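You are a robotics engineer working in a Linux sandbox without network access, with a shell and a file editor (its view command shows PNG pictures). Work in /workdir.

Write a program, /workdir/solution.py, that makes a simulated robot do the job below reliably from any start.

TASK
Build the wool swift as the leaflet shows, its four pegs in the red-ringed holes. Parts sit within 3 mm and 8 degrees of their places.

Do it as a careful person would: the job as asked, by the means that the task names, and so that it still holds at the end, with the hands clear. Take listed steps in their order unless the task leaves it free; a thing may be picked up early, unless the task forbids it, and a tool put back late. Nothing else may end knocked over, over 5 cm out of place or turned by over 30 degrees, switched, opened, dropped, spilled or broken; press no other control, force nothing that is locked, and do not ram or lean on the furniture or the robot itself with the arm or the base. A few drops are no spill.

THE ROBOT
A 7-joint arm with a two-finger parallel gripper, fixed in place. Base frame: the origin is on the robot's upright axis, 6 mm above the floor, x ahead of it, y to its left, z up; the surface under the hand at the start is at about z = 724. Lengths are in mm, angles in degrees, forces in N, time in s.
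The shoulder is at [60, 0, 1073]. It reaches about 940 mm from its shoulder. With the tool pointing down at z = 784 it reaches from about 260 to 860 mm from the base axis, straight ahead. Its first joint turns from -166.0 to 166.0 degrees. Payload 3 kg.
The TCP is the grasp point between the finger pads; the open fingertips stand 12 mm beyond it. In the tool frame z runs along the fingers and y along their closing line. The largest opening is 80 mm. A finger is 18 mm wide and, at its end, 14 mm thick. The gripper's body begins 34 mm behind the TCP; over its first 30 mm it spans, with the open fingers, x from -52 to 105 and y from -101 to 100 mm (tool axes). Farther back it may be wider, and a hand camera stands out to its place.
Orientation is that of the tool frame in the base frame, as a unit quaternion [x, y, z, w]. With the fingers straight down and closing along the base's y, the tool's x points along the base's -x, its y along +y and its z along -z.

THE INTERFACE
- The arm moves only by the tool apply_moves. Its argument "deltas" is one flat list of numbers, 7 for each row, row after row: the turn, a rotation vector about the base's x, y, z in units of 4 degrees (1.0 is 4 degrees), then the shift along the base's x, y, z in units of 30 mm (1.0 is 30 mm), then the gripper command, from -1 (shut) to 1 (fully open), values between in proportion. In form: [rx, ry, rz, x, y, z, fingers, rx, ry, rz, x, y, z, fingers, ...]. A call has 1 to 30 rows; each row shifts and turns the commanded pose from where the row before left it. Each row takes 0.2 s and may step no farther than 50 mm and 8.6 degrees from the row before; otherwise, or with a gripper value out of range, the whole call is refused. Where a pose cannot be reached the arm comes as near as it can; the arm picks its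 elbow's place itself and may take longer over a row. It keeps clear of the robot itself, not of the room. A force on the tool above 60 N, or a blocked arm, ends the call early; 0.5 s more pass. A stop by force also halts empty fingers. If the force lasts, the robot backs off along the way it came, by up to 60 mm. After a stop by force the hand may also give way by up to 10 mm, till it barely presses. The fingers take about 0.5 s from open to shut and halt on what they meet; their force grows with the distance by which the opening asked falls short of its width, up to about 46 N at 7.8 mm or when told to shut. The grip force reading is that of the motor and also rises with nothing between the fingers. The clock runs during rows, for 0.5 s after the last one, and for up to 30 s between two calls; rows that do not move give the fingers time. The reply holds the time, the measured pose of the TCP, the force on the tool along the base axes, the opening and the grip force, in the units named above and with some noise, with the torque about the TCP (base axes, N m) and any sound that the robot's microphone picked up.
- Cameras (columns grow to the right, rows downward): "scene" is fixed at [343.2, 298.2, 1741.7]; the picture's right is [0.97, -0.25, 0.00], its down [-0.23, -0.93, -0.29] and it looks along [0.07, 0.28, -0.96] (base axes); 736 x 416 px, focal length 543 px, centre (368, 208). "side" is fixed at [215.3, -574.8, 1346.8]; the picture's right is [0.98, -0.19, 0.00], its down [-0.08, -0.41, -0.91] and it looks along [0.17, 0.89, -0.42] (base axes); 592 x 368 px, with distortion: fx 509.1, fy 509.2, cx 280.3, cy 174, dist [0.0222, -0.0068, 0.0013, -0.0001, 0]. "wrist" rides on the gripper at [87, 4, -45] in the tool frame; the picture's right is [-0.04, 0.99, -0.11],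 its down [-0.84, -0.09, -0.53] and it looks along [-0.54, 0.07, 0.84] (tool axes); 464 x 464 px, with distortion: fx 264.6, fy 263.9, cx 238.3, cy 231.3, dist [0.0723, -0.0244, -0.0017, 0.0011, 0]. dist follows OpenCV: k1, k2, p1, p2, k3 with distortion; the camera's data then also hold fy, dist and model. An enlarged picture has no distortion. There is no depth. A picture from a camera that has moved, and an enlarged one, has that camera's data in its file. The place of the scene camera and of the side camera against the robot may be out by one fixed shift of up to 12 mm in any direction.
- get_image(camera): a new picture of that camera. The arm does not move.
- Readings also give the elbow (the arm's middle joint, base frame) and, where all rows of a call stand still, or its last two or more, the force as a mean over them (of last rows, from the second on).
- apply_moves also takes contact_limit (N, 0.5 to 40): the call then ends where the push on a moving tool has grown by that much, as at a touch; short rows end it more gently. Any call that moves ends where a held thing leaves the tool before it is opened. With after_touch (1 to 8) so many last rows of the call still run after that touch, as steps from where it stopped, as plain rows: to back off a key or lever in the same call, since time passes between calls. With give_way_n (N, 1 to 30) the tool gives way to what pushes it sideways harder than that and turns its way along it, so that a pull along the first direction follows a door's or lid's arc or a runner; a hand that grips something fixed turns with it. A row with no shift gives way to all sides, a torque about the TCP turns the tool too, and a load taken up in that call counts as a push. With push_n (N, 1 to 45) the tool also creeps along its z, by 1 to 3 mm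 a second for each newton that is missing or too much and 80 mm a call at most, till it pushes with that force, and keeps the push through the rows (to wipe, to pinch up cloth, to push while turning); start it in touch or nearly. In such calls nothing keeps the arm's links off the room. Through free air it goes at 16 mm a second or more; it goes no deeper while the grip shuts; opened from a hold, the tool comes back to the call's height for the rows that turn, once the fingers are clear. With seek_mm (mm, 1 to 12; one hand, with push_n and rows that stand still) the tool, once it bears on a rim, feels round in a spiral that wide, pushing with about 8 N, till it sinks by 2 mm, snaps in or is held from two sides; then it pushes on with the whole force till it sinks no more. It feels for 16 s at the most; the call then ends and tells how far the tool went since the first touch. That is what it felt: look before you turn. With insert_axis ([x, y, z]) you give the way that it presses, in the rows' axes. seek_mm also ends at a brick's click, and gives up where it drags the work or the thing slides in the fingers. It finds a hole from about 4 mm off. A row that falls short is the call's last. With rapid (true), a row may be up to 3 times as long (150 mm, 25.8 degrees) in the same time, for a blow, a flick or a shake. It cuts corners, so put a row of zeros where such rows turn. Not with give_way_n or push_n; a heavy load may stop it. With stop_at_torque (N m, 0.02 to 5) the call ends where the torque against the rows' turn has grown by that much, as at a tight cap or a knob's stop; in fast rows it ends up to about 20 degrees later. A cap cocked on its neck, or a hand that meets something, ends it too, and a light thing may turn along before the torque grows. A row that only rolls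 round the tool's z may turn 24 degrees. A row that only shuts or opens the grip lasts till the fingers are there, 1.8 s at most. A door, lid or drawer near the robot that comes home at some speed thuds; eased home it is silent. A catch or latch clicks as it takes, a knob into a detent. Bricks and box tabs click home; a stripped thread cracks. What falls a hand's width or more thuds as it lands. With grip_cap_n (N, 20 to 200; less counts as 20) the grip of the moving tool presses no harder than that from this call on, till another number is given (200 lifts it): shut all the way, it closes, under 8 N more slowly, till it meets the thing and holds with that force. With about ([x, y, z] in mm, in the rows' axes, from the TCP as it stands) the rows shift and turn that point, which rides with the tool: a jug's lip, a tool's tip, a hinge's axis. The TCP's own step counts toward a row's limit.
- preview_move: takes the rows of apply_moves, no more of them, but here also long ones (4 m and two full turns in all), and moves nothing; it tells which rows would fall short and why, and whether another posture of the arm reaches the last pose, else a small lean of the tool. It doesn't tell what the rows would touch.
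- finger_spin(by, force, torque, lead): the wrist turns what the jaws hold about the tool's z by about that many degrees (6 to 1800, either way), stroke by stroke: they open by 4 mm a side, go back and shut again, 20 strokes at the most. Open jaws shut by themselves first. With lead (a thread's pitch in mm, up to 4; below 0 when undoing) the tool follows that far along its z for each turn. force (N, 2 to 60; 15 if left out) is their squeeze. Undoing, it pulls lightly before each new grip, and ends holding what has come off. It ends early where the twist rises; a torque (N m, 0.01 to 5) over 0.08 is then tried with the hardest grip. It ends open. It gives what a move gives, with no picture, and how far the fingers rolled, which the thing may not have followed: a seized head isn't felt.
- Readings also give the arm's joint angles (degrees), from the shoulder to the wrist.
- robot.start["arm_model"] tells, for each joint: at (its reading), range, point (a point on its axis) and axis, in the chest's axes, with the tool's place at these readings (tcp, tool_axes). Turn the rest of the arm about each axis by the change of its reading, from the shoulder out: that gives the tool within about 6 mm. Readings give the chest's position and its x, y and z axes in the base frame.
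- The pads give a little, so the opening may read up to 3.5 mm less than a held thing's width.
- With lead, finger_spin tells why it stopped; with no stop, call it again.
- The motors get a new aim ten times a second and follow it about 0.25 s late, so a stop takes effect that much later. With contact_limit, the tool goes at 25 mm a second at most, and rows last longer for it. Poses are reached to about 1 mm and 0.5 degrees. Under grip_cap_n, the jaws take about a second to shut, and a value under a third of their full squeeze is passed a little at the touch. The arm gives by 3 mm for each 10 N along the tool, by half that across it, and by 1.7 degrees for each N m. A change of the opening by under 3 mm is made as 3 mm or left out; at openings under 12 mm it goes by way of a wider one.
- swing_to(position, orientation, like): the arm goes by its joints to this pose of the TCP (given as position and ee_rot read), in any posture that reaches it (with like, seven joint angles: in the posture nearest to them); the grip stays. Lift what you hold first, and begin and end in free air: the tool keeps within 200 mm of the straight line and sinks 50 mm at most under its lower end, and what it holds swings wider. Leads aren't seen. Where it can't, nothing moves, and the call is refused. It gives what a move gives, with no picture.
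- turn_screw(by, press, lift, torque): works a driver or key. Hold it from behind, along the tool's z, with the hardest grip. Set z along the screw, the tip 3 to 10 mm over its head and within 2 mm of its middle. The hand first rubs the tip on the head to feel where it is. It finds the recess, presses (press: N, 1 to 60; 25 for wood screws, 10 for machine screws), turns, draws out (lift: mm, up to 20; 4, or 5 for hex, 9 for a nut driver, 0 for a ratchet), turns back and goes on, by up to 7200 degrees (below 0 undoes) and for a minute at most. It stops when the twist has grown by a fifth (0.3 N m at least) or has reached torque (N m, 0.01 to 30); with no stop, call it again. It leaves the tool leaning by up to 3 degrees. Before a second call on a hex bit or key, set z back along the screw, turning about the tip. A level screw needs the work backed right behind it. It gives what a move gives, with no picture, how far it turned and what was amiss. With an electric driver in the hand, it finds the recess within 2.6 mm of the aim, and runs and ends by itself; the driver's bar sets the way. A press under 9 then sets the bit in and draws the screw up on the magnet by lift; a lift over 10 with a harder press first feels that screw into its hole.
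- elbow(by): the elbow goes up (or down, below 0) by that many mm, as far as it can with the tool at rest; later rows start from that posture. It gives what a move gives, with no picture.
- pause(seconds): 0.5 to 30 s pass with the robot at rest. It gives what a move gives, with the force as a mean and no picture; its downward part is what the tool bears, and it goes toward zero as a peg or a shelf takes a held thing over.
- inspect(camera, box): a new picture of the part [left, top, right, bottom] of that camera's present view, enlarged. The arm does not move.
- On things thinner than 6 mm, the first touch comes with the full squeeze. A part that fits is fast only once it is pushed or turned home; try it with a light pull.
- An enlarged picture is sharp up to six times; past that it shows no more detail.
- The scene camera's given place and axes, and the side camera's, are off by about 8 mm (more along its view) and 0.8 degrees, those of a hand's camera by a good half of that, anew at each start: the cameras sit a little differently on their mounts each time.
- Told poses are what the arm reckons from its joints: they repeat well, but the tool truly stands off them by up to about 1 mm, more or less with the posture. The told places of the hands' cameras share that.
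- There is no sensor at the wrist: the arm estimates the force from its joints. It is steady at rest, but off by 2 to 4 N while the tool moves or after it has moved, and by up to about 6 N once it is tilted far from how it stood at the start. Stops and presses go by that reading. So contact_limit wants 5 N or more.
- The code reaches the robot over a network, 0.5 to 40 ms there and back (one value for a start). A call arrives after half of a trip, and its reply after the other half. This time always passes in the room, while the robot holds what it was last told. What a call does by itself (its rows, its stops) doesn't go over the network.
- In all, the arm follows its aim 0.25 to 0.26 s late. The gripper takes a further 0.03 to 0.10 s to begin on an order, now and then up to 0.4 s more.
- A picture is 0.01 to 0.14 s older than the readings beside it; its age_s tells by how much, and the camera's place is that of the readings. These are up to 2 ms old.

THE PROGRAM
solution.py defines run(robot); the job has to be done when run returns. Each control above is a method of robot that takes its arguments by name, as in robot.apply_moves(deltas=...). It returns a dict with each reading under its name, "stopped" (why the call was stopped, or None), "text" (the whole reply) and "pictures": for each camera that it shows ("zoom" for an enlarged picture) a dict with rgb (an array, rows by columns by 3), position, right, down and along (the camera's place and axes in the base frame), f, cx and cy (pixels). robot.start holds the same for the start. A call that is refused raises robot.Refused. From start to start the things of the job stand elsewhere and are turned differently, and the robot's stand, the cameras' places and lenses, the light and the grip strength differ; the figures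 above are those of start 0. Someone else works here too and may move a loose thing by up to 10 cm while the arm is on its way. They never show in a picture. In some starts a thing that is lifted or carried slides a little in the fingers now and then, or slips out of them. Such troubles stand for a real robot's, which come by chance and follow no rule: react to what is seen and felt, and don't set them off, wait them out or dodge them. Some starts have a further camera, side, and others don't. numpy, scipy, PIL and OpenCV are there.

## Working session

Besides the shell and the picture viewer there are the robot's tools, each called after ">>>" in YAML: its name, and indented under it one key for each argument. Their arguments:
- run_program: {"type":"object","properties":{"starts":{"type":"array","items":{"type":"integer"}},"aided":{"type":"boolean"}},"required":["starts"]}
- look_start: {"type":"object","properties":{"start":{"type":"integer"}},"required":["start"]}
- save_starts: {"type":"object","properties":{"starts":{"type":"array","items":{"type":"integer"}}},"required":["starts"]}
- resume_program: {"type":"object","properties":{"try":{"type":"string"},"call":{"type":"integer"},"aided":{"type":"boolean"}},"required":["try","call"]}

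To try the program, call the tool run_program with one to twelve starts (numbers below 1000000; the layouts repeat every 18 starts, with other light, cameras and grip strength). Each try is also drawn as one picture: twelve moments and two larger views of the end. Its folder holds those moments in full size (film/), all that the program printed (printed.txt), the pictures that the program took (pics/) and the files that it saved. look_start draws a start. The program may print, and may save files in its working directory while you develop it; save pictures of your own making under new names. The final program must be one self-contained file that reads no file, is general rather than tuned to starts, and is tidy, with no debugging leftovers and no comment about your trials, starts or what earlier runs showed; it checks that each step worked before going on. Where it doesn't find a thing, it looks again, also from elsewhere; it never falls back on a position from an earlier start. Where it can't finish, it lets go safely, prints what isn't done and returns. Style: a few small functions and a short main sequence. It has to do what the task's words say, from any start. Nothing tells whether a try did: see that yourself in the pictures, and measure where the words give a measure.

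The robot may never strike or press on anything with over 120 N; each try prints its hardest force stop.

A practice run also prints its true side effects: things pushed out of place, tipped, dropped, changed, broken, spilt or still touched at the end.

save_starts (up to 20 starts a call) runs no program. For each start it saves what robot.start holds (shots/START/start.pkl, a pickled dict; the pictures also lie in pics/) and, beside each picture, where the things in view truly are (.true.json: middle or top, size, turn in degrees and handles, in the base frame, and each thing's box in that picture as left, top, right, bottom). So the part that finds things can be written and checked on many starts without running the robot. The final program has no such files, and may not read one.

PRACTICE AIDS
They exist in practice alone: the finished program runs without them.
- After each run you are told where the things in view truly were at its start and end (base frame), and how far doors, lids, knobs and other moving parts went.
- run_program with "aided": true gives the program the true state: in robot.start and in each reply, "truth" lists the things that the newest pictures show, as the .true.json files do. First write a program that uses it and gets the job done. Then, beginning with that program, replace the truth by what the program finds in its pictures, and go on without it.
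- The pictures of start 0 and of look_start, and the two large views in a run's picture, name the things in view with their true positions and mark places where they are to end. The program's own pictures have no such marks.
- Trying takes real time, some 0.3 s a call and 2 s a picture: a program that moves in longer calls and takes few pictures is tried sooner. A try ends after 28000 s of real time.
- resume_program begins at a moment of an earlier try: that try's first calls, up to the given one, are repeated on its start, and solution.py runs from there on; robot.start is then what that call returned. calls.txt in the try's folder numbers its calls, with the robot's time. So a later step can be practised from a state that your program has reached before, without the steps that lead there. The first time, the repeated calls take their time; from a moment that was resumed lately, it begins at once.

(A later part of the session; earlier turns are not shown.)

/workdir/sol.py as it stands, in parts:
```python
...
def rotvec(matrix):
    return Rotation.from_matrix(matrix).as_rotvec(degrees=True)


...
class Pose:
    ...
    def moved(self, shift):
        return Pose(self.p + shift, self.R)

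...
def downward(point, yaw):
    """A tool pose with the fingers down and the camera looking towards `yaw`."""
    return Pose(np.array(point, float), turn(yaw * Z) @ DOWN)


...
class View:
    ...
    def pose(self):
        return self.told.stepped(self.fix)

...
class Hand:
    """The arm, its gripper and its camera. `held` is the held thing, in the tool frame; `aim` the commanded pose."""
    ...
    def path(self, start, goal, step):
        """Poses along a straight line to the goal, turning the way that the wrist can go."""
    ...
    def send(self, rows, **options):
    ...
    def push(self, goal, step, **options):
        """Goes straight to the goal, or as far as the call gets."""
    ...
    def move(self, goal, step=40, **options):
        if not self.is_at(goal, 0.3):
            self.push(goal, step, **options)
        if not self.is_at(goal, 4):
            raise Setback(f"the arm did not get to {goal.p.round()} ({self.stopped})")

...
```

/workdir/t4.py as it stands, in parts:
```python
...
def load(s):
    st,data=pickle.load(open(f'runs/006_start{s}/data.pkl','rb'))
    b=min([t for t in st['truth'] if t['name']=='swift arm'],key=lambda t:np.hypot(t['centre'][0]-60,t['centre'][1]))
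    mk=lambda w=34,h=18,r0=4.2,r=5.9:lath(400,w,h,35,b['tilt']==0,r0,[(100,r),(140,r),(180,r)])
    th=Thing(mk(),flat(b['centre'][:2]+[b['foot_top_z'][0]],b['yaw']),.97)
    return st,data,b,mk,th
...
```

View /workdir/runs/017_start3/film.png

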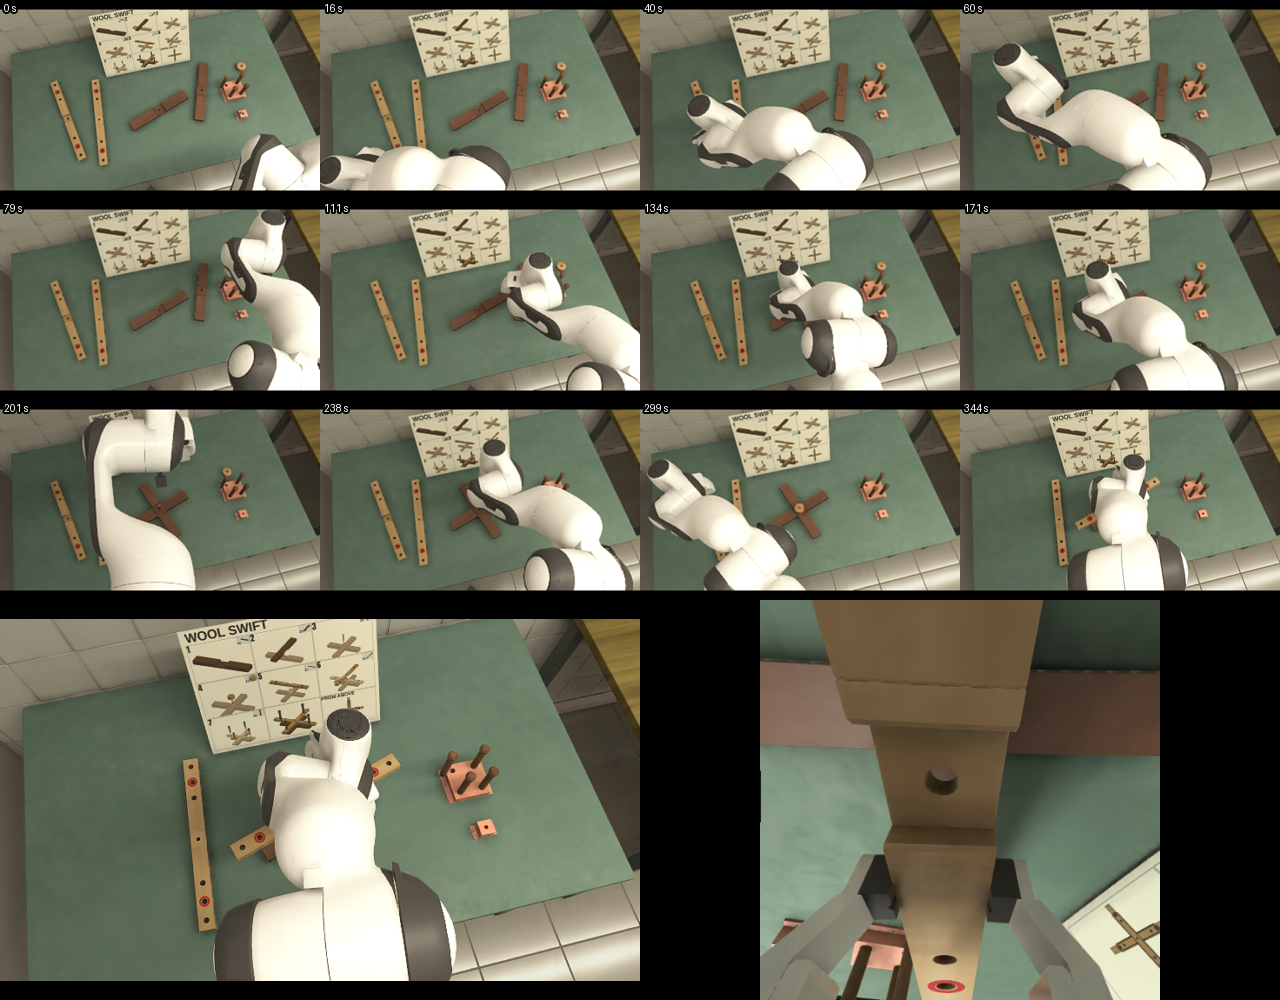

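```bash
cd /workdir && for s in 1 2 6 8 9 10 11 12 15 16; do echo "# $s"; grep -E 'spindle_top|check_part.*(disc|lower arm|upper arm|spindle)' runs/017_start$s/printed.txt | sed -E 's/ +/ /g; s/fit#[0-9]+ //; s/\[[0-9, ]+\] //; s/p=\[[^]]*\] //' | cut -c1-120; done; tail -5 runs/017_start9/calls.txt
```

```text
# 1
 check_part spindle yaw=-97.2 tilt=0.1 sup=0.76 d=[-0.86 1.41 -0.13] [-0.09 0.02 0. ]
 spindle_top spindle yaw=-97.2 tilt=0.3 sup=0.89 d=[-0.16 0.38 0. ] [-0.29 0.07 0. ]
 check_part spacer disc yaw=-97.5 tilt=0.1 sup=0.99 d=[-0.9 0.45 0.47] [ 0.03 0.09 -0. ]
 spindle_top spindle yaw=-97.3 tilt=1.2 sup=0.93 d=[-0.19 0.16 0. ] [-0.52 -1.09 0. ]
 check_part lower arm yaw=-52.4 tilt=0.2 sup=0.95 d=[-1.52 -1.04 -0.29] [ 0.07 0.23 -0.16]
 check_part upper arm yaw=-142.5 tilt=0.4 sup=0.99 d=[ 0.16 -0.42 0.15] [-0.06 0.39 0.11]
# 2
 check_part spindle yaw=-101.1 tilt=0.2 sup=0.83 d=[-0.08 0.17 0.17] [-0.08 -0.16 -0. ]
 spindle_top spindle yaw=-101.1 tilt=0.1 sup=0.81 d=[-0.08 0.31 0. ] [0.05 0.02 0. ]
 check_part spacer disc yaw=-100.8 tilt=0.2 sup=0.99 d=[-0.48 0.89 0.81] [-0.2 0.07 0. ]
 spindle_top spindle yaw=-101.0 tilt=0.2 sup=0.88 d=[-0.22 0.02 -0.01] [-0.13 -0.2 0. ]
 check_part lower arm yaw=-85.4 tilt=0.2 sup=0.97 d=[-0.58 0.81 0.85] [-0.12 0.11 0.2 ]
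 check_part upper arm yaw=-175.3 tilt=0.1 sup=0.99 d=[ 0.25 -0.57 0.94] [ 0.09 -0.08 0.26]
# 6
 check_part spindle yaw=-101.5 tilt=0.2 sup=0.88 d=[0.83 0.58 0.09] [0.13 0.19 0. ]
 spindle_top spindle yaw=-101.6 tilt=0.2 sup=0.83 d=[ 0.65 0.24 -0. ] [0.03 0.23 0. ]
 check_part spacer disc yaw=-101.3 tilt=0.1 sup=0.91 d=[ 0.79 -0.21 1.23] [ 0.01 -0.06 -0. ]
 spindle_top spindle yaw=-101.5 tilt=0.3 sup=0.74 d=[ 0.21 -0.18 -0. ] [-0.07 -0.29 -0. ]
 check_part lower arm yaw=48.6 tilt=0.1 sup=0.96 d=[ 0.35 -0.23 0.62] [-0.08 -0.06 -0.09]
 check_part upper arm yaw=-41.4 tilt=0.2 sup=0.99 d=[0.02 0.04 0.76] [ 0.16 0.05 -0.12]
# 8
 check_part spindle yaw=-88.4 tilt=0.2 sup=0.88 d=[-0.18 -0.2 -0.11] [0.14 0.1 0. ]
 spindle_top spindle yaw=-88.4 tilt=0.1 sup=0.92 d=[-0.23 -0.13 -0. ] [ 0.06 -0.08 -0. ]
 check_part spacer disc yaw=-88.5 tilt=0.1 sup=1.00 d=[-0.83 -0.42 0.57] [ 0.02 0.12 -0. ]
 spindle_top spindle yaw=-88.5 tilt=0.6 sup=0.90 d=[-0.19 -0.04 0. ] [ 0.2 -0.61 -0. ]
 check_part lower arm yaw=151.2 tilt=0.2 sup=0.99 d=[0.78 1.69 0.66] [-0.15 -0.06 -0.15]
 check_part upper arm yaw=-118.8 tilt=0.1 sup=0.99 d=[-0.22 -0.25 0.77] [-0.11 -0.04 0.04]
# 9
 check_part spindle yaw=-164.8 tilt=0.1 sup=0.91 d=[ 0.46 0.49 -0.04] [0.03 0.09 0. ]
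 spindle_top spindle yaw=-164.8 tilt=0.1 sup=0.95 d=[ 0.2 0.24 -0. ] [0.03 0.08 0. ]
 check_part spacer disc yaw=-165.2 tilt=0.3 sup=0.99 d=[-0.59 0.12 0.14] [ 0.2 0.18 -0. ]
 spindle_top spindle yaw=-164.7 tilt=0.3 sup=0.90 d=[ 0.16 -0.13 -0. ] [0.06 0.26 0. ]
 check_part lower arm yaw=150.1 tilt=0.1 sup=0.98 d=[-1.51 1.02 0.13] [-0.04 0.07 0.1 ]
 check_part upper arm yaw=60.0 tilt=0.0 sup=0.99 d=[-0.05 0.23 0.2 ] [-0.02 -0.02 -0.06]
# 10
 check_part spindle yaw=-89.6 tilt=0.2 sup=0.91 d=[ 0.15 -0.11 -0.13] [-0.07 0.15 0. ]
 spindle_top spindle yaw=-89.7 tilt=0.1 sup=0.93 d=[-0.11 -0.35 0. ] [-0.07 0.11 -0. ]
 check_part spacer disc yaw=-89.9 tilt=0.3 sup=0.98 d=[-0.28 -0.25 0.17] [-0.25 -0.06 0. ]
 spindle_top spindle yaw=-90.3 tilt=1.3 sup=0.72 d=[ 0.19 -0.39 0. ] [ 1.31 -0.27 -0. ]
 check_part lower arm yaw=-120.5 tilt=0.1 sup=0.98 d=[-1.4 0.01 -0. ] [ 0.05 0.12 -0.69]
 check_part upper arm yaw=-30.7 tilt=0.2 sup=0.99 d=[-0.03 -0.08 -0.19] [0.18 0.09 0.09]
# 11
 check_part spindle yaw=-104.7 tilt=0.1 sup=0.80 d=[ 0.19 -0.43 0.27] [ 0.03 -0.06 0. ]
 spindle_top spindle yaw=-104.7 tilt=0.2 sup=0.72 d=[ 0.18 -0.3 -0. ] [ 0.17 -0.06 0. ]
 check_part spacer disc yaw=-105.0 tilt=0.2 sup=0.99 d=[-0.48 0.16 0.61] [ 0.2 -0.01 0. ]
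 spindle_top spindle yaw=-105.0 tilt=0.1 sup=0.92 d=[-0.09 0.16 0. ] [-0.07 -0. -0. ]
 check_part lower arm yaw=-90.0 tilt=0.3 sup=0.98 d=[-0.57 1.68 0.62] [-0.27 0.01 -0.05]
 check_part upper arm yaw=0.6 tilt=0.3 sup=0.99 d=[-0.22 0.05 0.65] [0.29 0.14 0.46]
# 12
 check_part spindle yaw=-107.5 tilt=0.1 sup=0.83 d=[-0.24 -0.14 -0.07] [-0.08 0.01 0. ]
 spindle_top spindle yaw=-107.5 tilt=0.2 sup=0.79 d=[-0.13 -0.1 -0. ] [ 0.08 -0.15 -0. ]
 check_part spacer disc yaw=-107.6 tilt=0.3 sup=0.99 d=[-0.48 -0.36 0.82] [ 0.27 -0.03 -0. ]
 spindle_top spindle yaw=-107.2 tilt=0.2 sup=0.82 d=[-0.17 -0.05 -0. ] [ 0.1 -0.13 0. ]
 check_part lower arm yaw=27.6 tilt=0.1 sup=0.98 d=[1.25 0.22 0.71] [-0.02 0.06 0.45]
 check_part upper arm yaw=-62.3 tilt=0.0 sup=0.99 d=[-0.37 0.24 0.45] [-0. -0.05 -0.09]
# 15
 check_part spindle yaw=-94.9 tilt=0.1 sup=0.93 d=[ 0.16 -0.11 -0.08] [ 0.09 -0.03 -0. ]
 spindle_top spindle yaw=-94.9 tilt=0.1 sup=0.91 d=[ 0.24 -0.21 -0. ] [ 0.05 -0.04 -0. ]
 check_part spacer disc yaw=-95.0 tilt=0.1 sup=0.94 d=[-0.26 0.23 0.14] [ 0.07 0.09 -0. ]
 spindle_top spindle yaw=-94.9 tilt=0.2 sup=0.92 d=[ 0.02 0.08 -0. ] [ 0.17 -0.13 -0. ]
 check_part lower arm yaw=-109.8 tilt=0.1 sup=0.99 d=[-0.72 -0.49 0.06] [-0.1 0.01 -0.01]
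 check_part upper arm yaw=-19.8 tilt=0.2 sup=0.99 d=[-0.46 0.03 0.22] [ 0.17 -0.01 0.04]
# 16
 check_part spindle yaw=-115.3 tilt=0.2 sup=0.84 d=[-0.11 -0.12 0.02] [0.23 0.07 0. ]
 spindle_top spindle yaw=-115.3 tilt=0.1 sup=0.87 d=[-0.1 -0.24 -0. ] [0.12 0.01 0. ]
 check_part spacer disc yaw=-115.5 tilt=0.4 sup=0.99 d=[-1.16 0.2 0.23] [ 0.42 -0.02 -0. ]
 spindle_top spindle yaw=-115.2 tilt=1.7 sup=0.86 d=[-0.12 -0.07 0. ] [-0.63 -1.53 0. ]
 check_part lower arm yaw=19.6 tilt=0.2 sup=0.99 d=[ 0.71 -0.47 0.52] [ 0.2 -0.01 0.12]
 check_part upper arm yaw=-70.5 tilt=0.3 sup=1.00 d=[0.35 0.41 0.19] [-0.23 -0.09 -0. ]
400 575.0 s apply_moves
401 576.2 s apply_moves
402 576.2 s inspect
403 577.9 s apply_moves
404 578.0 s inspect
```

```bash
cd /workdir && grep -n '== call' runs/017_start9/printed.txt; python3 - <<'E'
import pickle,numpy as np
L=pickle.load(open('/workdir/runs/014_start5/log.pkl','rb'))
s=L['start']; print(s.keys()); print(s['arm_model']); print(s['text'])
E
```

```text
1:== call 0: step 0 base bar
30:== call 38: step 0 base bar
132:== call 130: step 1 cross bar
141:== call 137: step 1 cross bar
168:== call 156: step 1 cross bar
227:== call 208: step 2 spindle
258:== call 233: step 3 spacer disc
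272:== call 242: step 3 spacer disc
298:== call 258: step 4 lower arm
326:== call 282: step 5 upper arm
352:== call 307: step 6 peg
378:== call 332: step 7 peg
403:== call 356: step 8 peg
428:== call 380: step 9 peg
dict_keys(['stopped', 'text', 'time_s', 'position', 'ee_rot', 'force', 'ft_torque', 'width', 'gripper_force', 'joint angles', 'elbow', 'chest position', 'chest axes', 'pictures', 'arm_model'])
{'at': [-1.72, -11.6, -5.83, 133.39, -1.35, 58.17, -6.69], 'range': [[-164.0, 164.0], [-99.0, 99.0], [-164.0, 164.0], [6.0, 174.0], [-164.0, 164.0], [-33.0, 179.0], [-209.0, 119.0]], 'point': [[60.0, 0.0, 0.0], [60.0, 0.0, 0.0], [-3.5, 1.9, 309.6], [76.6, -8.9, 326.0], [443.6, -54.0, 193.5], [443.6, -54.0, 193.5], [531.0, -64.2, 86.5]], 'axis': [[0.0, 0.0, 1.0], [0.03, 0.9996, 0.0], [-0.2009, 0.006, 0.9796], [0.1292, 0.9914, 0.0204], [0.8437, -0.0991, -0.5276], [0.117, 0.9931, 0.0005], [-0.0002, 0.0005, -1.0]], 'slides': [False, False, False, False, False, False, False], 'tcp': [530.9, -64.2, -13.5], 'tool_axes': [[-1.0, 0.0004, 0.0002], [0.0004, 1.0, 0.0005], [-0.0002, 0.0005, -1.0]]}
time_s: 0.0
position: [530.9, -64.1, 1059.6]
ee_rot: [0.0, 1.0, 0.0, 0.0]
force: [0.0, 0.0, 0.0]
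ft_torque: [0.0, 0.0, 0.0]
width: 80.0
gripper_force: 0.1
joint angles: [-1.7, -11.6, -5.8, 133.4, -1.3, 58.2, -6.7]
elbow: [77.0, -8.9, 1398.8]
chest position: [0.0, 0.2, 1073.0]
chest axes: [[1.0, 0.0, 0.0], [0.0, 1.0, 0.0], [0.0, 0.0, 1.0]]
```

```bash
cd /workdir && for s in 1 8 9 11; do echo "# $s"; awk '/step 4 lower arm/{f=1} /step 5/{f=0} f' runs/017_start$s/printed.txt | grep -A14 -B3 spindle_top | sed -E 's/ +/ /g; s/fit#[0-9]+ //; s/t=[0-9.]+ apply//; s/ j=\[[^]]*\]//; s/ e=\[[^]]*\]//' | cut -c1-130 | grep -v 'w=80'; done
```

```text
# 1
 [160]  n=7 p=[261.7, 517.9, 833.6] F=[1.0, 1.5, -1.8] w=33.3 
 refit [159, 161] base bar p=[351.74 507.88 728.44] yaw=127.7 tilt=0.0 sup=0.98 d=[ 0.37 0.17 -0.13] [ 0. 0.02 -0.03]
 refit [159, 161] cross bar p=[352.1 507.4 728.64] yaw=37.5 tilt=0.0 sup=0.99 d=[ 0. -0.6 0.07] [ 0.01 0.02 -0.1 ]
 spindle_top [159, 161] spindle p=[352.29 507.57 731.51] yaw=-97.3 tilt=1.2 sup=0.93 d=[-0.19 0.16 0. ] [-0.52 -1.09 0. ]
 [162]  n=4 p=[326.8, 543.4, 829.5] F=[-0.5, -0.1, -2.0] w=33.3 
 regard_held [163] lower arm p=[353.09 508.72 814.95] yaw=-52.3 tilt=0.1 sup=0.97 d=[ 0.13 -0.07 0.01] [-0.03 0.08 0.01]
 [164]  n=3 p=[326.9, 543.8, 818.1] F=[0.8, -0.2, -0.8] w=33.3 
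 [165]  {'contact_limit': 7} n=20 p=[325.2, 542.0, 783.0] F=[0.2, 1.6, 1.8] w=33.3 
 [166]  n=2 p=[325.0, 541.6, 781.7] F=[0.7, 0.8, 0.4] w=46.2 
 [167]  n=6 p=[324.5, 540.9, 821.3] F=[0.0, 0.2, -0.5] w=46.2 
 [168]  n=2 p=[324.5, 540.9, 821.3] F=[0.1, 0.3, -0.5] w=79.9 
 [169]  n=3 p=[363.2, 595.3, 860.5] F=[-0.1, -0.9, -0.1] w=79.9 
 [171]  n=5 p=[260.3, 517.0, 861.3] F=[1.0, 1.5, 0.1] w=79.9 
 refit [170, 172] base bar p=[351.59 508.32 728.46] yaw=127.7 tilt=0.0 sup=0.97 d=[ 1.04 -0.15 -0.1 ] [-0. 0.02 0.1 ]
 refit [170, 172] cross bar p=[352.17 507.57 728.7 ] yaw=37.6 tilt=0.0 sup=0.99 d=[ 0. -0.95 0.14] [ 0.02 0.03 -0.01]
 check_part [170, 172] lower arm p=[350.42 508.13 767.47] yaw=-52.4 tilt=0.2 sup=0.95 d=[-1.52 -1.04 -0.29] [ 0.07 0.23 -0.16]
 misfit 1.86
# 8
 [180]  n=7 p=[174.5, 474.3, 838.4] F=[-0.9, -2.3, -1.3] w=33.3 
 refit [179, 181] base bar p=[259.91 501.88 733.71] yaw=151.3 tilt=0.0 sup=1.00 d=[-0. 0.15 0.04] [-0. -0.03 -0.05]
 refit [179, 181] cross bar p=[259.85 501.91 733.66] yaw=61.6 tilt=0.0 sup=0.99 d=[ 0. 0.06 -0.01] [ 0. 0.01 -0.06]
 spindle_top [179, 181] spindle p=[259.81 502.1 736.63] yaw=-88.5 tilt=0.6 sup=0.90 d=[-0.19 -0.04 0. ] [ 0.2 -0.61 -0. ]
 [182]  n=4 p=[222.6, 523.1, 834.5] F=[0.4, -2.0, -1.9] w=33.3 
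 regard_held [183] lower arm p=[259.12 502.72 819.98] yaw=151.3 tilt=0.0 sup=0.97 d=[-0. 0.03 -0.02] [0. 0.02 0.02]
 [184]  n=3 p=[222.2, 523.1, 822.3] F=[0.2, -1.7, -1.2] w=33.3 
 [185]  {'contact_limit': 7} n=19 p=[222.3, 520.9, 788.2] F=[0.7, -2.8, 2.4] w=33.3 
 [186]  n=2 p=[222.3, 520.8, 788.3] F=[1.1, -1.9, -0.3] w=47.3 
 [187]  n=7 p=[221.9, 519.7, 827.9] F=[0.9, -1.1, 0.0] w=47.3 
 refit [190, 192] base bar p=[259.77 501.95 733.87] yaw=151.4 tilt=0.1 sup=0.99 d=[0.09 0.01 0.2 ] [ 0. -0.06 0.11]
 refit [190, 192] cross bar p=[259.83 501.91 733.63] yaw=61.8 tilt=0.0 sup=0.91 d=[ 0. -0.08 -0.05] [0.01 0.01 0.04]
 check_part [190, 192] lower arm p=[258.34 500.8 773.75] yaw=151.2 tilt=0.2 sup=0.99 d=[0.78 1.69 0.66] [-0.15 -0.06 -0.15]
 misfit 1.97
# 9
 [270]  n=7 p=[666.8, 24.0, 839.7] F=[1.1, 1.4, -2.6] w=32.5 
 refit [269, 271] base bar p=[581.01 -1.15 734.73] yaw=-29.8 tilt=0.1 sup=0.99 d=[ 0.63 0.29 -0.17] [-0. 0.05 0.11]
 refit [269, 271] cross bar p=[581.04 -1.14 734.9 ] yaw=-119.6 tilt=0.0 sup=0.50 d=[-0.02 0.02 -0. ] [ 0. -0. 0.03]
 spindle_top [269, 271] spindle p=[580.84 -1.06 737.83] yaw=-164.7 tilt=0.3 sup=0.90 d=[ 0.16 -0.13 -0. ] [0.06 0.26 0. ]
 [272]  n=4 p=[617.1, -22.2, 836.0] F=[1.3, -1.1, -1.5] w=32.5 
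 regard_held [273] lower arm p=[580.46 -0.71 820.55] yaw=150.0 tilt=0.1 sup=0.96 d=[ 0.02 0.01 -0.01] [0.02 0. 0.02]
 [274]  n=3 p=[617.5, -22.9, 823.2] F=[1.5, 0.6, -1.1] w=32.5 
 [275]  {'contact_limit': 7} n=19 p=[618.4, -23.0, 789.7] F=[0.6, 0.0, 4.4] w=32.5 
 [276]  n=2 p=[618.5, -22.9, 789.8] F=[1.4, 0.8, 0.3] w=45.6 
 [277]  n=7 p=[618.6, -22.4, 828.7] F=[1.1, 2.6, 0.0] w=45.6 
 [278]  n=2 p=[618.6, -22.4, 828.7] F=[1.1, 2.7, 0.1] w=79.7 
 [279]  n=3 p=[603.6, -88.9, 867.9] F=[1.9, 1.7, -0.4] w=79.7 
 [281]  n=5 p=[668.6, 24.2, 868.5] F=[0.2, 0.1, -2.0] w=79.7 
 refit [280, 282] base bar p=[580.21 -0.8 735. ] yaw=-29.7 tilt=0.0 sup=0.96 d=[-0.88 -0.11 0.1 ] [-0. -0.04 0.02]
 refit [280, 282] cross bar p=[580.95 -0.13 734.65] yaw=-119.7 tilt=0.1 sup=0.99 d=[-0.95 0.3 -0.25] [ 0.09 0.04 -0.19]
 check_part [280, 282] lower arm p=[581.74 -1.76 774.13] yaw=150.1 tilt=0.1 sup=0.98 d=[-1.51 1.02 0.13] [-0.04 0.07 0.1 ]
 misfit 1.83
# 11
 [202]  n=7 p=[296.3, 461.8, 835.8] F=[0.7, -1.1, -3.0] w=34.7 
 refit [201, 203] base bar p=[360.7 400.71 727.05] yaw=90.0 tilt=0.2 sup=0.99 d=[-0. -0.23 0.15] [-0. 0.2 -0.17]
 refit [201, 203] cross bar p=[360.7 400.8 726.85] yaw=179.9 tilt=0.0 sup=0.98 d=[-0. -0.09 -0.05] [-0.01 0. -0.07]
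 spindle_top [201, 203] spindle p=[360.88 400.85 729.98] yaw=-105.0 tilt=0.1 sup=0.92 d=[-0.09 0.16 0. ] [-0.07 -0. -0. ]
 [204]  n=4 p=[361.7, 441.6, 832.0] F=[-0.1, -1.7, -2.8] w=34.7 
 regard_held [205] lower arm p=[361.28 401.49 812.58] yaw=-90.0 tilt=3.7 sup=0.97 d=[-0.9 0.08 -4.14] [-0.01 3.49 0.06]
 [206]  n=3 p=[361.4, 442.2, 821.3] F=[-0.2, -0.6, -1.3] w=34.7 
 [207]  {'contact_limit': 7} n=20 p=[361.4, 442.6, 784.5] F=[0.4, -0.6, 2.8] w=34.7 
 [208]  n=2 p=[361.3, 442.5, 784.7] F=[0.9, -0.7, -0.2] w=47.8 
 [209]  n=7 p=[360.9, 442.2, 823.4] F=[-0.6, -0.9, -1.2] w=47.8 
 [210]  n=2 p=[360.9, 442.2, 823.4] F=[-0.7, -1.0, -1.2] w=79.7 
 [211]  n=3 p=[426.3, 461.2, 862.2] F=[-1.6, -0.4, -1.1] w=79.7 
 [213]  n=5 p=[296.0, 461.9, 861.7] F=[-1.1, 0.1, -0.3] w=79.7 
 refit [212, 214] base bar p=[360.77 400.3 727.14] yaw=90.2 tilt=0.0 sup=0.98 d=[-0.5 -0.07 0.24] [ 0. -0.01 0.35]
 refit [212, 214] cross bar p=[359.5 400.68 726.87] yaw=-180.0 tilt=0.0 sup=0.54 d=[ 1.26 -0.38 -0.03] [-0.01 0.01 -0.19]
 check_part [212, 214] lower arm p=[361.18 401.25 768.59] yaw=-90.0 tilt=0.3 sup=0.98 d=[-0.57 1.68 0.62] [-0.27 0.01 -0.05]
 misfit 1.87
```

```bash
cd /workdir && cp solution.py stub.py && cat > solution.py <<'E'
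import sys; sys.path.insert(0,'/workdir')
from sol import *
np.set_printoptions(precision=2,suppress=True,linewidth=200)
def run(robot):
    h=Hand(robot); last={}
    n0=h.note
    def note(r): n0(r); last.update(r)
    h.note=note
    def show(s): print(s,h.pose.p,np.round(last['joint angles']),last['elbow'],last['time_s'])
    rng=np.random.default_rng(1)
    for k in range(8):
        g=downward([450+rng.uniform(-100,150),rng.uniform(0,300),1000+rng.uniform(0,50)],rng.uniform(-70,150))
        h.move(g); es=[h.pose.p-g.p]
        g=g.moved(-30*Z); h.push(g,2,contact_limit=7); es.append(h.pose.p-g.p)
        for i in range(3):
            h.send([np.r_[rotvec(g.R@h.pose.R.T)/4,(g.p-h.pose.p)/30],np.zeros(6)]); es.append(h.pose.p-g.p)
        print(*es,'rot',rotvec(g.R@h.pose.R.T))
    for k in range(3):
        for yaw in (190,-80): h.move(downward([500,100,1000],yaw)); show(f'yaw {yaw}')
    h.move(downward([500,100,1000],0)); show('0')
    for by in (100,100,-30,200):
        r=robot.elbow(by=by); h.note(r); show(f'elbow {by}'); print(r['stopped'],[l for l in r['text'].split('\n') if ':' not in l[:25]])
E
```

```text
(no output)
```

>>> run_program:
  starts: [13]

```text
start 13: the program ran to its end; ended at 135 s after 57 calls; force stops 0; side effects: none; picture: runs/018_start13/film.png
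truly, at the start (base frame, mm): 
truly, at the end (base frame, mm): 
[ 0.24 -0.74  0.49] [ 0.54 -1.04  0.89] [-0.36 -0.44  0.09] [-0.16  0.26 -0.21] [-0.06  0.46 -0.21] rot [ 0.17 -0.19  0.28]
[ 0.24 -0.2  -0.19] [ 0.54  0.   -0.89] [ 0.54 -0.2   0.61] [-0.46  0.3  -0.49] [ 0.64 -0.3   0.41] rot [ 0.15 -0.21 -0.01]
[-0.8  -0.27 -0.18] [-0.5  -0.47  0.02] [-0.1   0.63  0.32] [-0.1   0.73  0.22] [ 0.6  -0.57 -0.48] rot [-0.3   0.12 -0.02]
[-0.43  0.17  0.04] [-0.73 -0.53 -0.66] [-0.23  0.57  0.44] [ 0.37 -0.83 -0.66] [-0.13  0.37  0.44] rot [-0.22 -0.06 -0.03]
[ 0.19 -0.33 -0.57] [0.29 0.27 0.13] [ 0.29  0.17 -0.37] [-0.41 -0.63  0.33] [0.19 0.27 0.23] rot [ 0.02  0.23 -0.  ]
[-0.09 -0.02 -0.16] [-0.29 -0.42 -0.06] [ 0.01  0.38 -0.16] [ 0.01 -0.72  0.04] [ 0.31  0.18 -0.26] rot [ 0.11 -0.03  0.2 ]
[-0.61 -0.54  1.24] [-0.71 -0.74  0.54] [ 0.69 -0.44 -0.26] [-0.11  0.26  0.34] [-0.11  0.36  0.14] rot [ 0.26  0.32 -0.14]
[-0.56 -0.38  0.4 ] [-0.36  0.12  0.1 ] [ 0.54 -0.38 -0.1 ] [-0.36  0.12  0.1 ] [-0.36  0.22  0.1 ] rot [ 0.   0.  -0.1]
yaw 190 [499.3  98.9 999. ] [  85.  -32.  -70.  141.  -36.   57. -150.] [124.1, -150.9, 1354.8] 85.4
yaw -80 [498.9  98.6 998.8] [ 42. -13. -29. 143.  -8.  49.  99.] [86.9, -29.0, 1397.0] 94.0
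yaw 190 [499.1  99.1 998.8] [  84.  -32.  -69.  141.  -36.   57. -150.] [123.0, -147.9, 1358.0] 102.6
yaw -80 [499.1  98.8 998.8] [ 42. -13. -30. 142.  -8.  49.  99.] [88.1, -30.0, 1397.0] 111.2
yaw 190 [499.6  98.7 998.6] [  84.  -31.  -69.  141.  -35.   56. -151.] [122.0, -143.8, 1360.1] 119.6
yaw -80 [499.5  99.1 998.8] [ 41. -12. -28. 142.  -8.  49.  98.] [88.1, -26.9, 1397.2] 128.3
0 [499.   99.  998.6] [ 51. -14. -38. 143. -11.  49.  21.] [91.1, -42.0, 1395.2] 131.2
elbow 100 [499.   98.8 998.6] [ 51. -14. -38. 143. -11.  49.  21.] [91.1, -42.0, 1395.2] 132.0
None ['out of reach, approached as far as the arm can: row 1']
elbow 100 [499.   98.8 998.6] [ 51. -14. -38. 143. -11.  49.  21.] [91.1, -42.0, 1395.2] 132.8
None ['out of reach, approached as far as the arm can: row 1']
elbow -30 [499.   98.9 999.4] [ 82. -29. -67. 141. -32.  56.  37.] [117.1, -132.8, 1366.1] 134.2
None []
elbow 200 [499.   99.  998.8] [ 62. -17. -49. 142. -17.  50.  25.] [97.1, -65.1, 1391.0] 135.4
None ['out of reach, approached as far as the arm can: row 1']
```

```bash
cd /workdir && cp stub.py solution.py; grep -o '\[[0-9]*\] t=.*j=\[[^]]*\]' runs/017_start13/printed.txt | sed -E 's/ t=.* p=/ /; s/ e=.* j=/ /' | awk 'NR%1==0' | head -75 | tail -68; for s in 1 2 3 6 8 9 10 11 12 15 16; do grep -o 'j=\[[^]]*\]' runs/017_start$s/printed.txt | tr -d 'j=[],' | awk -v s=$s '{for(i=1;i<=7;i++){if(NR==1||$i<lo[i])lo[i]=$i; if(NR==1||$i>hi[i])hi[i]=$i}} END{printf "%s:",s; for(i=1;i<=7;i++) printf " [%d %d]",lo[i],hi[i]; print ""}'; done
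```

```text
[12] [360.4, 579.7, 766.1] [56, 44, 7, 101, -8, 35, 5]
[13] [359.7, 579.5, 742.9] [56, 47, 7, 100, -9, 33, 5]
[14] [359.9, 579.4, 746.7] [56, 47, 7, 100, -9, 33, 5]
[15] [359.9, 580.1, 742.8] [56, 47, 7, 100, -9, 33, 5]
[16] [359.9, 579.9, 746.2] [56, 47, 7, 100, -9, 33, 5]
[17] [360.6, 579.9, 800.3] [56, 40, 8, 102, -8, 38, 5]
[18] [360.5, 580.0, 800.3] [56, 40, 8, 102, -8, 38, 5]
[19] [459.4, 151.1, 946.0] [28, -9, -7, 150, -2, 39, 2]
[21] [460.3, 151.3, 865.0] [24, 3, -4, 151, 0, 26, 80]
[23] [488.9, 76.5, 865.6] [14, 4, -4, 150, 1, 26, -11]
[25] [431.3, 227.2, 865.0] [25, 4, 6, 150, -1, 26, 11]
[27] [535.4, 179.8, 865.0] [23, 14, -3, 136, 1, 31, -1]
[29] [459.3, 151.4, 865.7] [13, 3, 7, 152, 0, 25, -90]
[31] [445.6, 188.8, 805.1] [18, 14, 7, 150, -6, 16, -80]
[33] [460.3, 151.6, 865.8] [0, 4, 21, 151, -3, 26, -168]
[35] [400.9, 140.5, 866.2] [2, -5, 22, 162, 5, 23, -172]
[37] [400.9, 141.1, 1061.2] [7, -32, 15, 151, 9, 61, -176]
[38] [541.6, 198.6, 1200.4] [-28, -11, 46, 108, 8, 80, -6]
[40] [577.2, -51.7, 1201.1] [-41, -10, 33, 108, 5, 79, -4]
[42] [391.5, 401.6, 1201.2] [-20, -18, 62, 108, 16, 82, -12]
[44] [164.9, 509.9, 1201.1] [-3, -27, 67, 107, 24, 84, -19]
[46] [219.9, 479.8, 862.8] [-44, -30, 118, 134, 45, 40, -31]
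[47] [219.8, 479.8, 862.8] [-44, -30, 118, 134, 45, 40, -31]
[48] [219.4, 480.1, 768.7] [-56, -42, 134, 129, 59, 34, -40]
[49] [219.6, 480.2, 743.6] [-59, -45, 137, 128, 63, 33, -42]
[50] [219.6, 479.7, 747.6] [-58, -44, 137, 128, 62, 33, -42]
[51] [219.4, 479.7, 743.6] [-59, -45, 137, 128, 63, 33, -42]
[52] [219.6, 480.0, 747.9] [-58, -44, 137, 128, 62, 33, -42]
[53] [219.9, 480.2, 802.7] [-52, -38, 128, 131, 54, 37, -37]
[54] [220.2, 480.3, 802.7] [-52, -38, 128, 131, 55, 36, -37]
[55] [159.8, 589.0, 948.3] [-44, -31, 120, 114, 33, 54, -22]
[57] [160.9, 588.8, 868.4] [-50, -39, 127, 114, 42, 48, 53]
[59] [160.9, 588.8, 877.2] [-49, -38, 126, 114, 42, 49, 53]
[60] [239.7, 575.8, 884.7] [-67, -32, 137, 114, 30, 46, -27]
[62] [80.7, 602.6, 868.1] [-55, -32, 141, 114, 29, 43, -12]
[64] [173.1, 667.3, 868.0] [-68, -43, 143, 96, 31, 51, -18]
[66] [160.2, 588.5, 868.7] [-63, -31, 143, 116, 28, 42, -109]
[68] [121.0, 594.9, 808.2] [-61, -39, 145, 114, 36, 38, -110]
[70] [160.2, 588.6, 868.7] [-65, -30, 144, 116, 26, 42, -188]
[72] [139.7, 532.4, 868.2] [-59, -22, 141, 129, 24, 36, -186]
[74] [139.8, 532.2, 888.6] [-57, -19, 139, 129, 21, 38, -184]
[75] [204.5, 760.4, 1010.6] [-77, -59, 128, 51, 43, 85, -60]
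[77] [193.4, 776.0, 888.6] [-77, -69, 131, 51, 47, 75, -60]
[79] [280.1, 679.7, 1010.6] [-70, -47, 124, 79, 39, 75, -78]
[81] [267.0, 694.9, 888.6] [-71, -57, 129, 80, 46, 65, -78]
[83] [380.5, 444.0, 1012.7] [-46, -41, 90, 120, 46, 68, -12]
[85] [397.0, 456.3, 882.4] [-61, -48, 110, 119, 57, 57, -18]
[87] [556.1, 248.1, 1012.8] [-76, -51, 88, 118, 54, 75, 33]
[89] [571.0, 234.4, 882.2] [-86, -56, 104, 120, 65, 63, 27]
[91] [717.9, 244.7, 939.6] [-112, -62, 109, 85, 59, 76, 30]
[93] [720.6, 265.9, 939.3] [-115, -58, 116, 82, 53, 73, -25]
[95] [704.4, 278.2, 939.1] [-115, -52, 122, 86, 46, 68, -82]
[97] [624.1, 164.6, 939.9] [-95, -56, 99, 114, 60, 70, 22]
[99] [628.9, 184.0, 939.6] [-98, -48, 105, 112, 52, 64, -33]
[101] [614.7, 197.3, 939.4] [-99, -38, 112, 115, 43, 57, -86]
[103] [542.8, 491.6, 939.5] [-85, -59, 110, 89, 57, 73, 30]
[105] [537.6, 510.7, 939.7] [-88, -55, 117, 86, 50, 71, -26]
[107] [517.9, 515.1, 939.8] [-89, -48, 124, 90, 43, 66, -82]
[109] [357.0, 477.1, 856.2] [-67, -37, 125, 122, 45, 45, -97]
[111] [357.1, 477.2, 856.2] [-67, -37, 125, 122, 45, 45, -97]
[112] [356.0, 477.2, 770.0] [-75, -46, 136, 119, 55, 38, -104]
[113] [356.4, 477.3, 746.6] [-77, -49, 138, 117, 58, 37, -105]
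[114] [356.3, 477.3, 746.6] [-77, -49, 138, 117, 58, 37, -105]
[115] [356.6, 477.7, 776.3] [-74, -46, 135, 119, 55, 39, -103]
[117] [356.5, 477.6, 784.7] [-74, -45, 134, 120, 54, 39, -103]
[118] [422.9, 398.6, 784.6] [-70, -56, 120, 122, 70, 50, 4]
[119] [422.3, 399.3, 765.0] [-71, -57, 122, 121, 72, 48, 4]
[121] [422.3, 399.7, 752.5] [-72, -58, 123, 121, 74, 48, 4]
1: [0 88] [-19 57] [-47 58] [65 145] [-44 9] [24 80] [-154 87]
2: [6 71] [-18 68] [-15 64] [53 148] [-49 7] [9 80] [-149 106]
3: [-31 72] [-28 81] [-20 89] [48 152] [-61 21] [24 82] [-172 93]
6: [-17 75] [-22 75] [-15 64] [42 146] [-46 7] [12 83] [-146 84]
8: [21 97] [-19 72] [-34 44] [51 156] [-51 15] [9 80] [-151 77]
9: [-162 40] [-83 65] [-43 140] [41 154] [-93 92] [23 115] [-208 80]
10: [-7 78] [-17 69] [-1 61] [49 152] [-71 18] [12 83] [-149 90]
11: [-2 65] [-16 63] [-14 47] [54 157] [-47 16] [17 79] [-153 77]
12: [1 83] [-9 66] [-28 50] [57 141] [-40 6] [16 79] [-179 79]
15: [-100 83] [-54 69] [-14 138] [41 160] [-66 55] [7 89] [-176 83]
16: [-40 57] [-13 77] [-1 74] [48 137] [-65 11] [34 84] [-168 90]
```

```bash
cd /workdir && for f in runs/01[4-7]*/printed.txt; do grep -B7 -E 'SETBACK.*(slipped|shifted)' $f | grep -v fit# | sed -E 's/ +/ /g; s/ j=\[[^]]*\]//; s/ e=\[[^]]*\]//; s/ F=\[[^]]*\]//; s/apply//; s/the commanded pose is//' | tail -5 | cut -c1-130; done
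```

```text
 [171] t=242.8  {'contact_limit': 10} n=7 p=[146.5, 700.8, 742.1] w=47.9 
 [172] t=243.9  n=2 p=[146.5, 700.8, 742.1] w=34.7 
 [173] t=245.8  {'contact_limit': 20} n=6 p=[146.9, 701.0, 772.0] w=34.7 
 [175] t=247.0  n=20 p=[191.8, 662.6, 781.4] w=0.0 STOP stopped in row 4: the held thing left the tool;  
SETBACK the lower arm slipped out of the fingers
 [98] t=141.1  {'contact_limit': 10} n=7 p=[126.1, 557.3, 740.3] w=55.4 
 [99] t=142.2  n=2 p=[126.2, 557.2, 740.3] w=42.6 
 [100] t=144.2  {'contact_limit': 20} n=6 p=[126.7, 557.0, 770.5] w=42.6 
 [102] t=145.3  n=2 p=[126.1, 557.0, 780.6] w=0.0 STOP stopped in row 2: the held thing left the tool;  
SETBACK the cross bar slipped out of the fingers
 [187] t=266.6  n=4 p=[168.7, 719.5, 760.1] w=47.0 
 [188] t=268.6  {'contact_limit': 10} n=7 p=[168.2, 720.1, 738.6] w=47.0 
 [189] t=269.7  n=2 p=[168.6, 720.1, 738.6] w=33.4 
 [190] t=271.1  {'contact_limit': 20} n=7 p=[168.4, 720.0, 767.5] w=0.0 STOP stopped in row 6: the held thing left the tool;  
SETBACK the lower arm slipped out of the fingers
 [80] t=120.6  n=3 p=[224.4, 520.9, 768.3] w=43.5 
 [82] t=121.2  n=2 p=[224.5, 521.1, 770.0] w=0.0 STOP stopped in row 1: the held thing left the tool;  
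SETBACK the base bar slipped out of the fingers
--
 [239] t=363.6  n=2 p=[386.7, -352.4, 757.8] w=41.9 
 [240] t=365.5  {'contact_limit': 20} n=7 p=[386.5, -351.9, 787.2] w=41.9 
 [242] t=369.6  n=17 p=[617.2, -57.8, 847.1] w=40.9 
SETBACK the spacer disc has shifted in the fingers
```

```bash
cd /workdir && grep -o '^ *\[[0-9]*\].* e=\[[^]]*\]' runs/017_start8/printed.txt | sed -E 's/ t=.* n=/ n=/; s/ +/ /g' | sed -n 110,150p
```

```text
 [171] n=2 p=[133.7, 756.8, 858.7] e=[-0.1 0.6 0.2]
 [172] n=4 p=[134.1, 756.3, 769.9] e=[-0.1 0.2 0.4]
 [173] n=7 p=[134.8, 756.4, 749.2] e=[0.5 0.2 0.5]
 [174] n=2 p=[134.5, 756.8, 748.8] e=[0.2 0.6 0.1]
 [175] n=6 p=[134.7, 757.1, 779.0] e=[0.6 0.9 0.4]
 [177] n=3 p=[134.9, 757.2, 829.1] e=[0.5 0.6 0.5]
 [178] n=14 p=[236.0, 588.1, 838.4] e=[-0.3 -0.1 0.3]
 [180] n=7 p=[174.5, 474.3, 838.4] e=[ 0.2 -0.1 -0. ]
 [182] n=4 p=[222.6, 523.1, 834.5] e=[-0. 0.3 0.1]
 [184] n=3 p=[222.2, 523.1, 822.3] e=[-0.5 0.3 -0.1]
 [185] n=19 p=[222.3, 520.9, 788.2] e=[-0.9 -1. 1.7]
 [186] n=2 p=[222.3, 520.8, 788.3] e=[-0.9 -1.1 1.8]
 [187] n=7 p=[221.9, 519.7, 827.9] e=[-0.8 -1.3 0.3]
 [188] n=2 p=[221.9, 519.8, 827.8] e=[-0.8 -1.2 0.2]
 [189] n=3 p=[235.1, 585.7, 867.6] e=[-1.1 -1.3 0.4]
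 [191] n=5 p=[172.9, 471.8, 868.4] e=[-0.9 -1.5 1. ]
 [193] n=13 p=[-29.2, 782.6, 859.1] e=[-2. -2.1 -0.1]
 [195] n=2 p=[-28.9, 782.6, 859.1] e=[-1.7 -2.1 -0.1]
 [196] n=4 p=[-28.3, 782.7, 770.0] e=[-1.4 -1.8 0.7]
 [197] n=6 p=[-28.0, 782.7, 749.6] e=[-1.1 -1.9 0.1]
 [198] n=2 p=[-27.9, 782.6, 749.8] e=[-1. -2. 0.3]
 [199] n=7 p=[-28.3, 782.1, 778.9] e=[-1.4 -2.6 -0.7]
 [201] n=6 p=[-28.3, 781.8, 889.1] e=[-1.3 -2.3 0.2]
 [202] n=27 p=[353.8, 537.6, 889.2] e=[-0.8 -1.8 0.4]
 [203] n=4 p=[353.7, 538.1, 834.1] e=[-0.7 -1.2 -0.1]
 [205] n=7 p=[239.5, 599.6, 834.6] e=[-0.9 -2.3 0.2]
 [207] n=4 p=[285.8, 551.2, 835.6] e=[-0.9 -1.4 0.2]
 [209] n=3 p=[285.6, 550.9, 823.5] e=[-1.1 -1.5 0.1]
 [210] n=20 p=[286.2, 551.4, 789.1] e=[-0.5 -1. 1.7]
 [211] n=2 p=[286.2, 551.4, 787.6] e=[-0.5 -1. 0.2]
 [212] n=6 p=[286.3, 551.1, 826.4] e=[-0.7 -1.7 -0.5]
 [213] n=2 p=[286.3, 551.1, 826.4] e=[-0.7 -1.7 -0.5]
 [214] n=3 p=[352.6, 536.3, 860.8] e=[-0.7 -1.6 0.3]
 [216] n=5 p=[238.3, 600.0, 861.6] e=[-1.3 -1.1 0.4]
 [218] n=11 p=[549.5, 391.3, 897.6] e=[-1.6 -2.3 0.4]
 [220] n=2 p=[549.6, 391.3, 897.7] e=[-1.5 -2.3 0.5]
 [221] n=2 p=[550.0, 392.1, 863.4] e=[-1.4 -1.8 0.2]
 [222] n=8 p=[549.9, 391.9, 836.7] e=[-1.7 -2. -0.6]
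 [223] n=2 p=[549.9, 391.9, 836.9] e=[-1.7 -2. -0.4]
 [224] n=7 p=[550.1, 392.1, 867.5] e=[-1.6 -1.9 -0.1]
 [226] n=3 p=[549.8, 392.2, 897.4] e=[-1.8 -1.7 -0.2]
```

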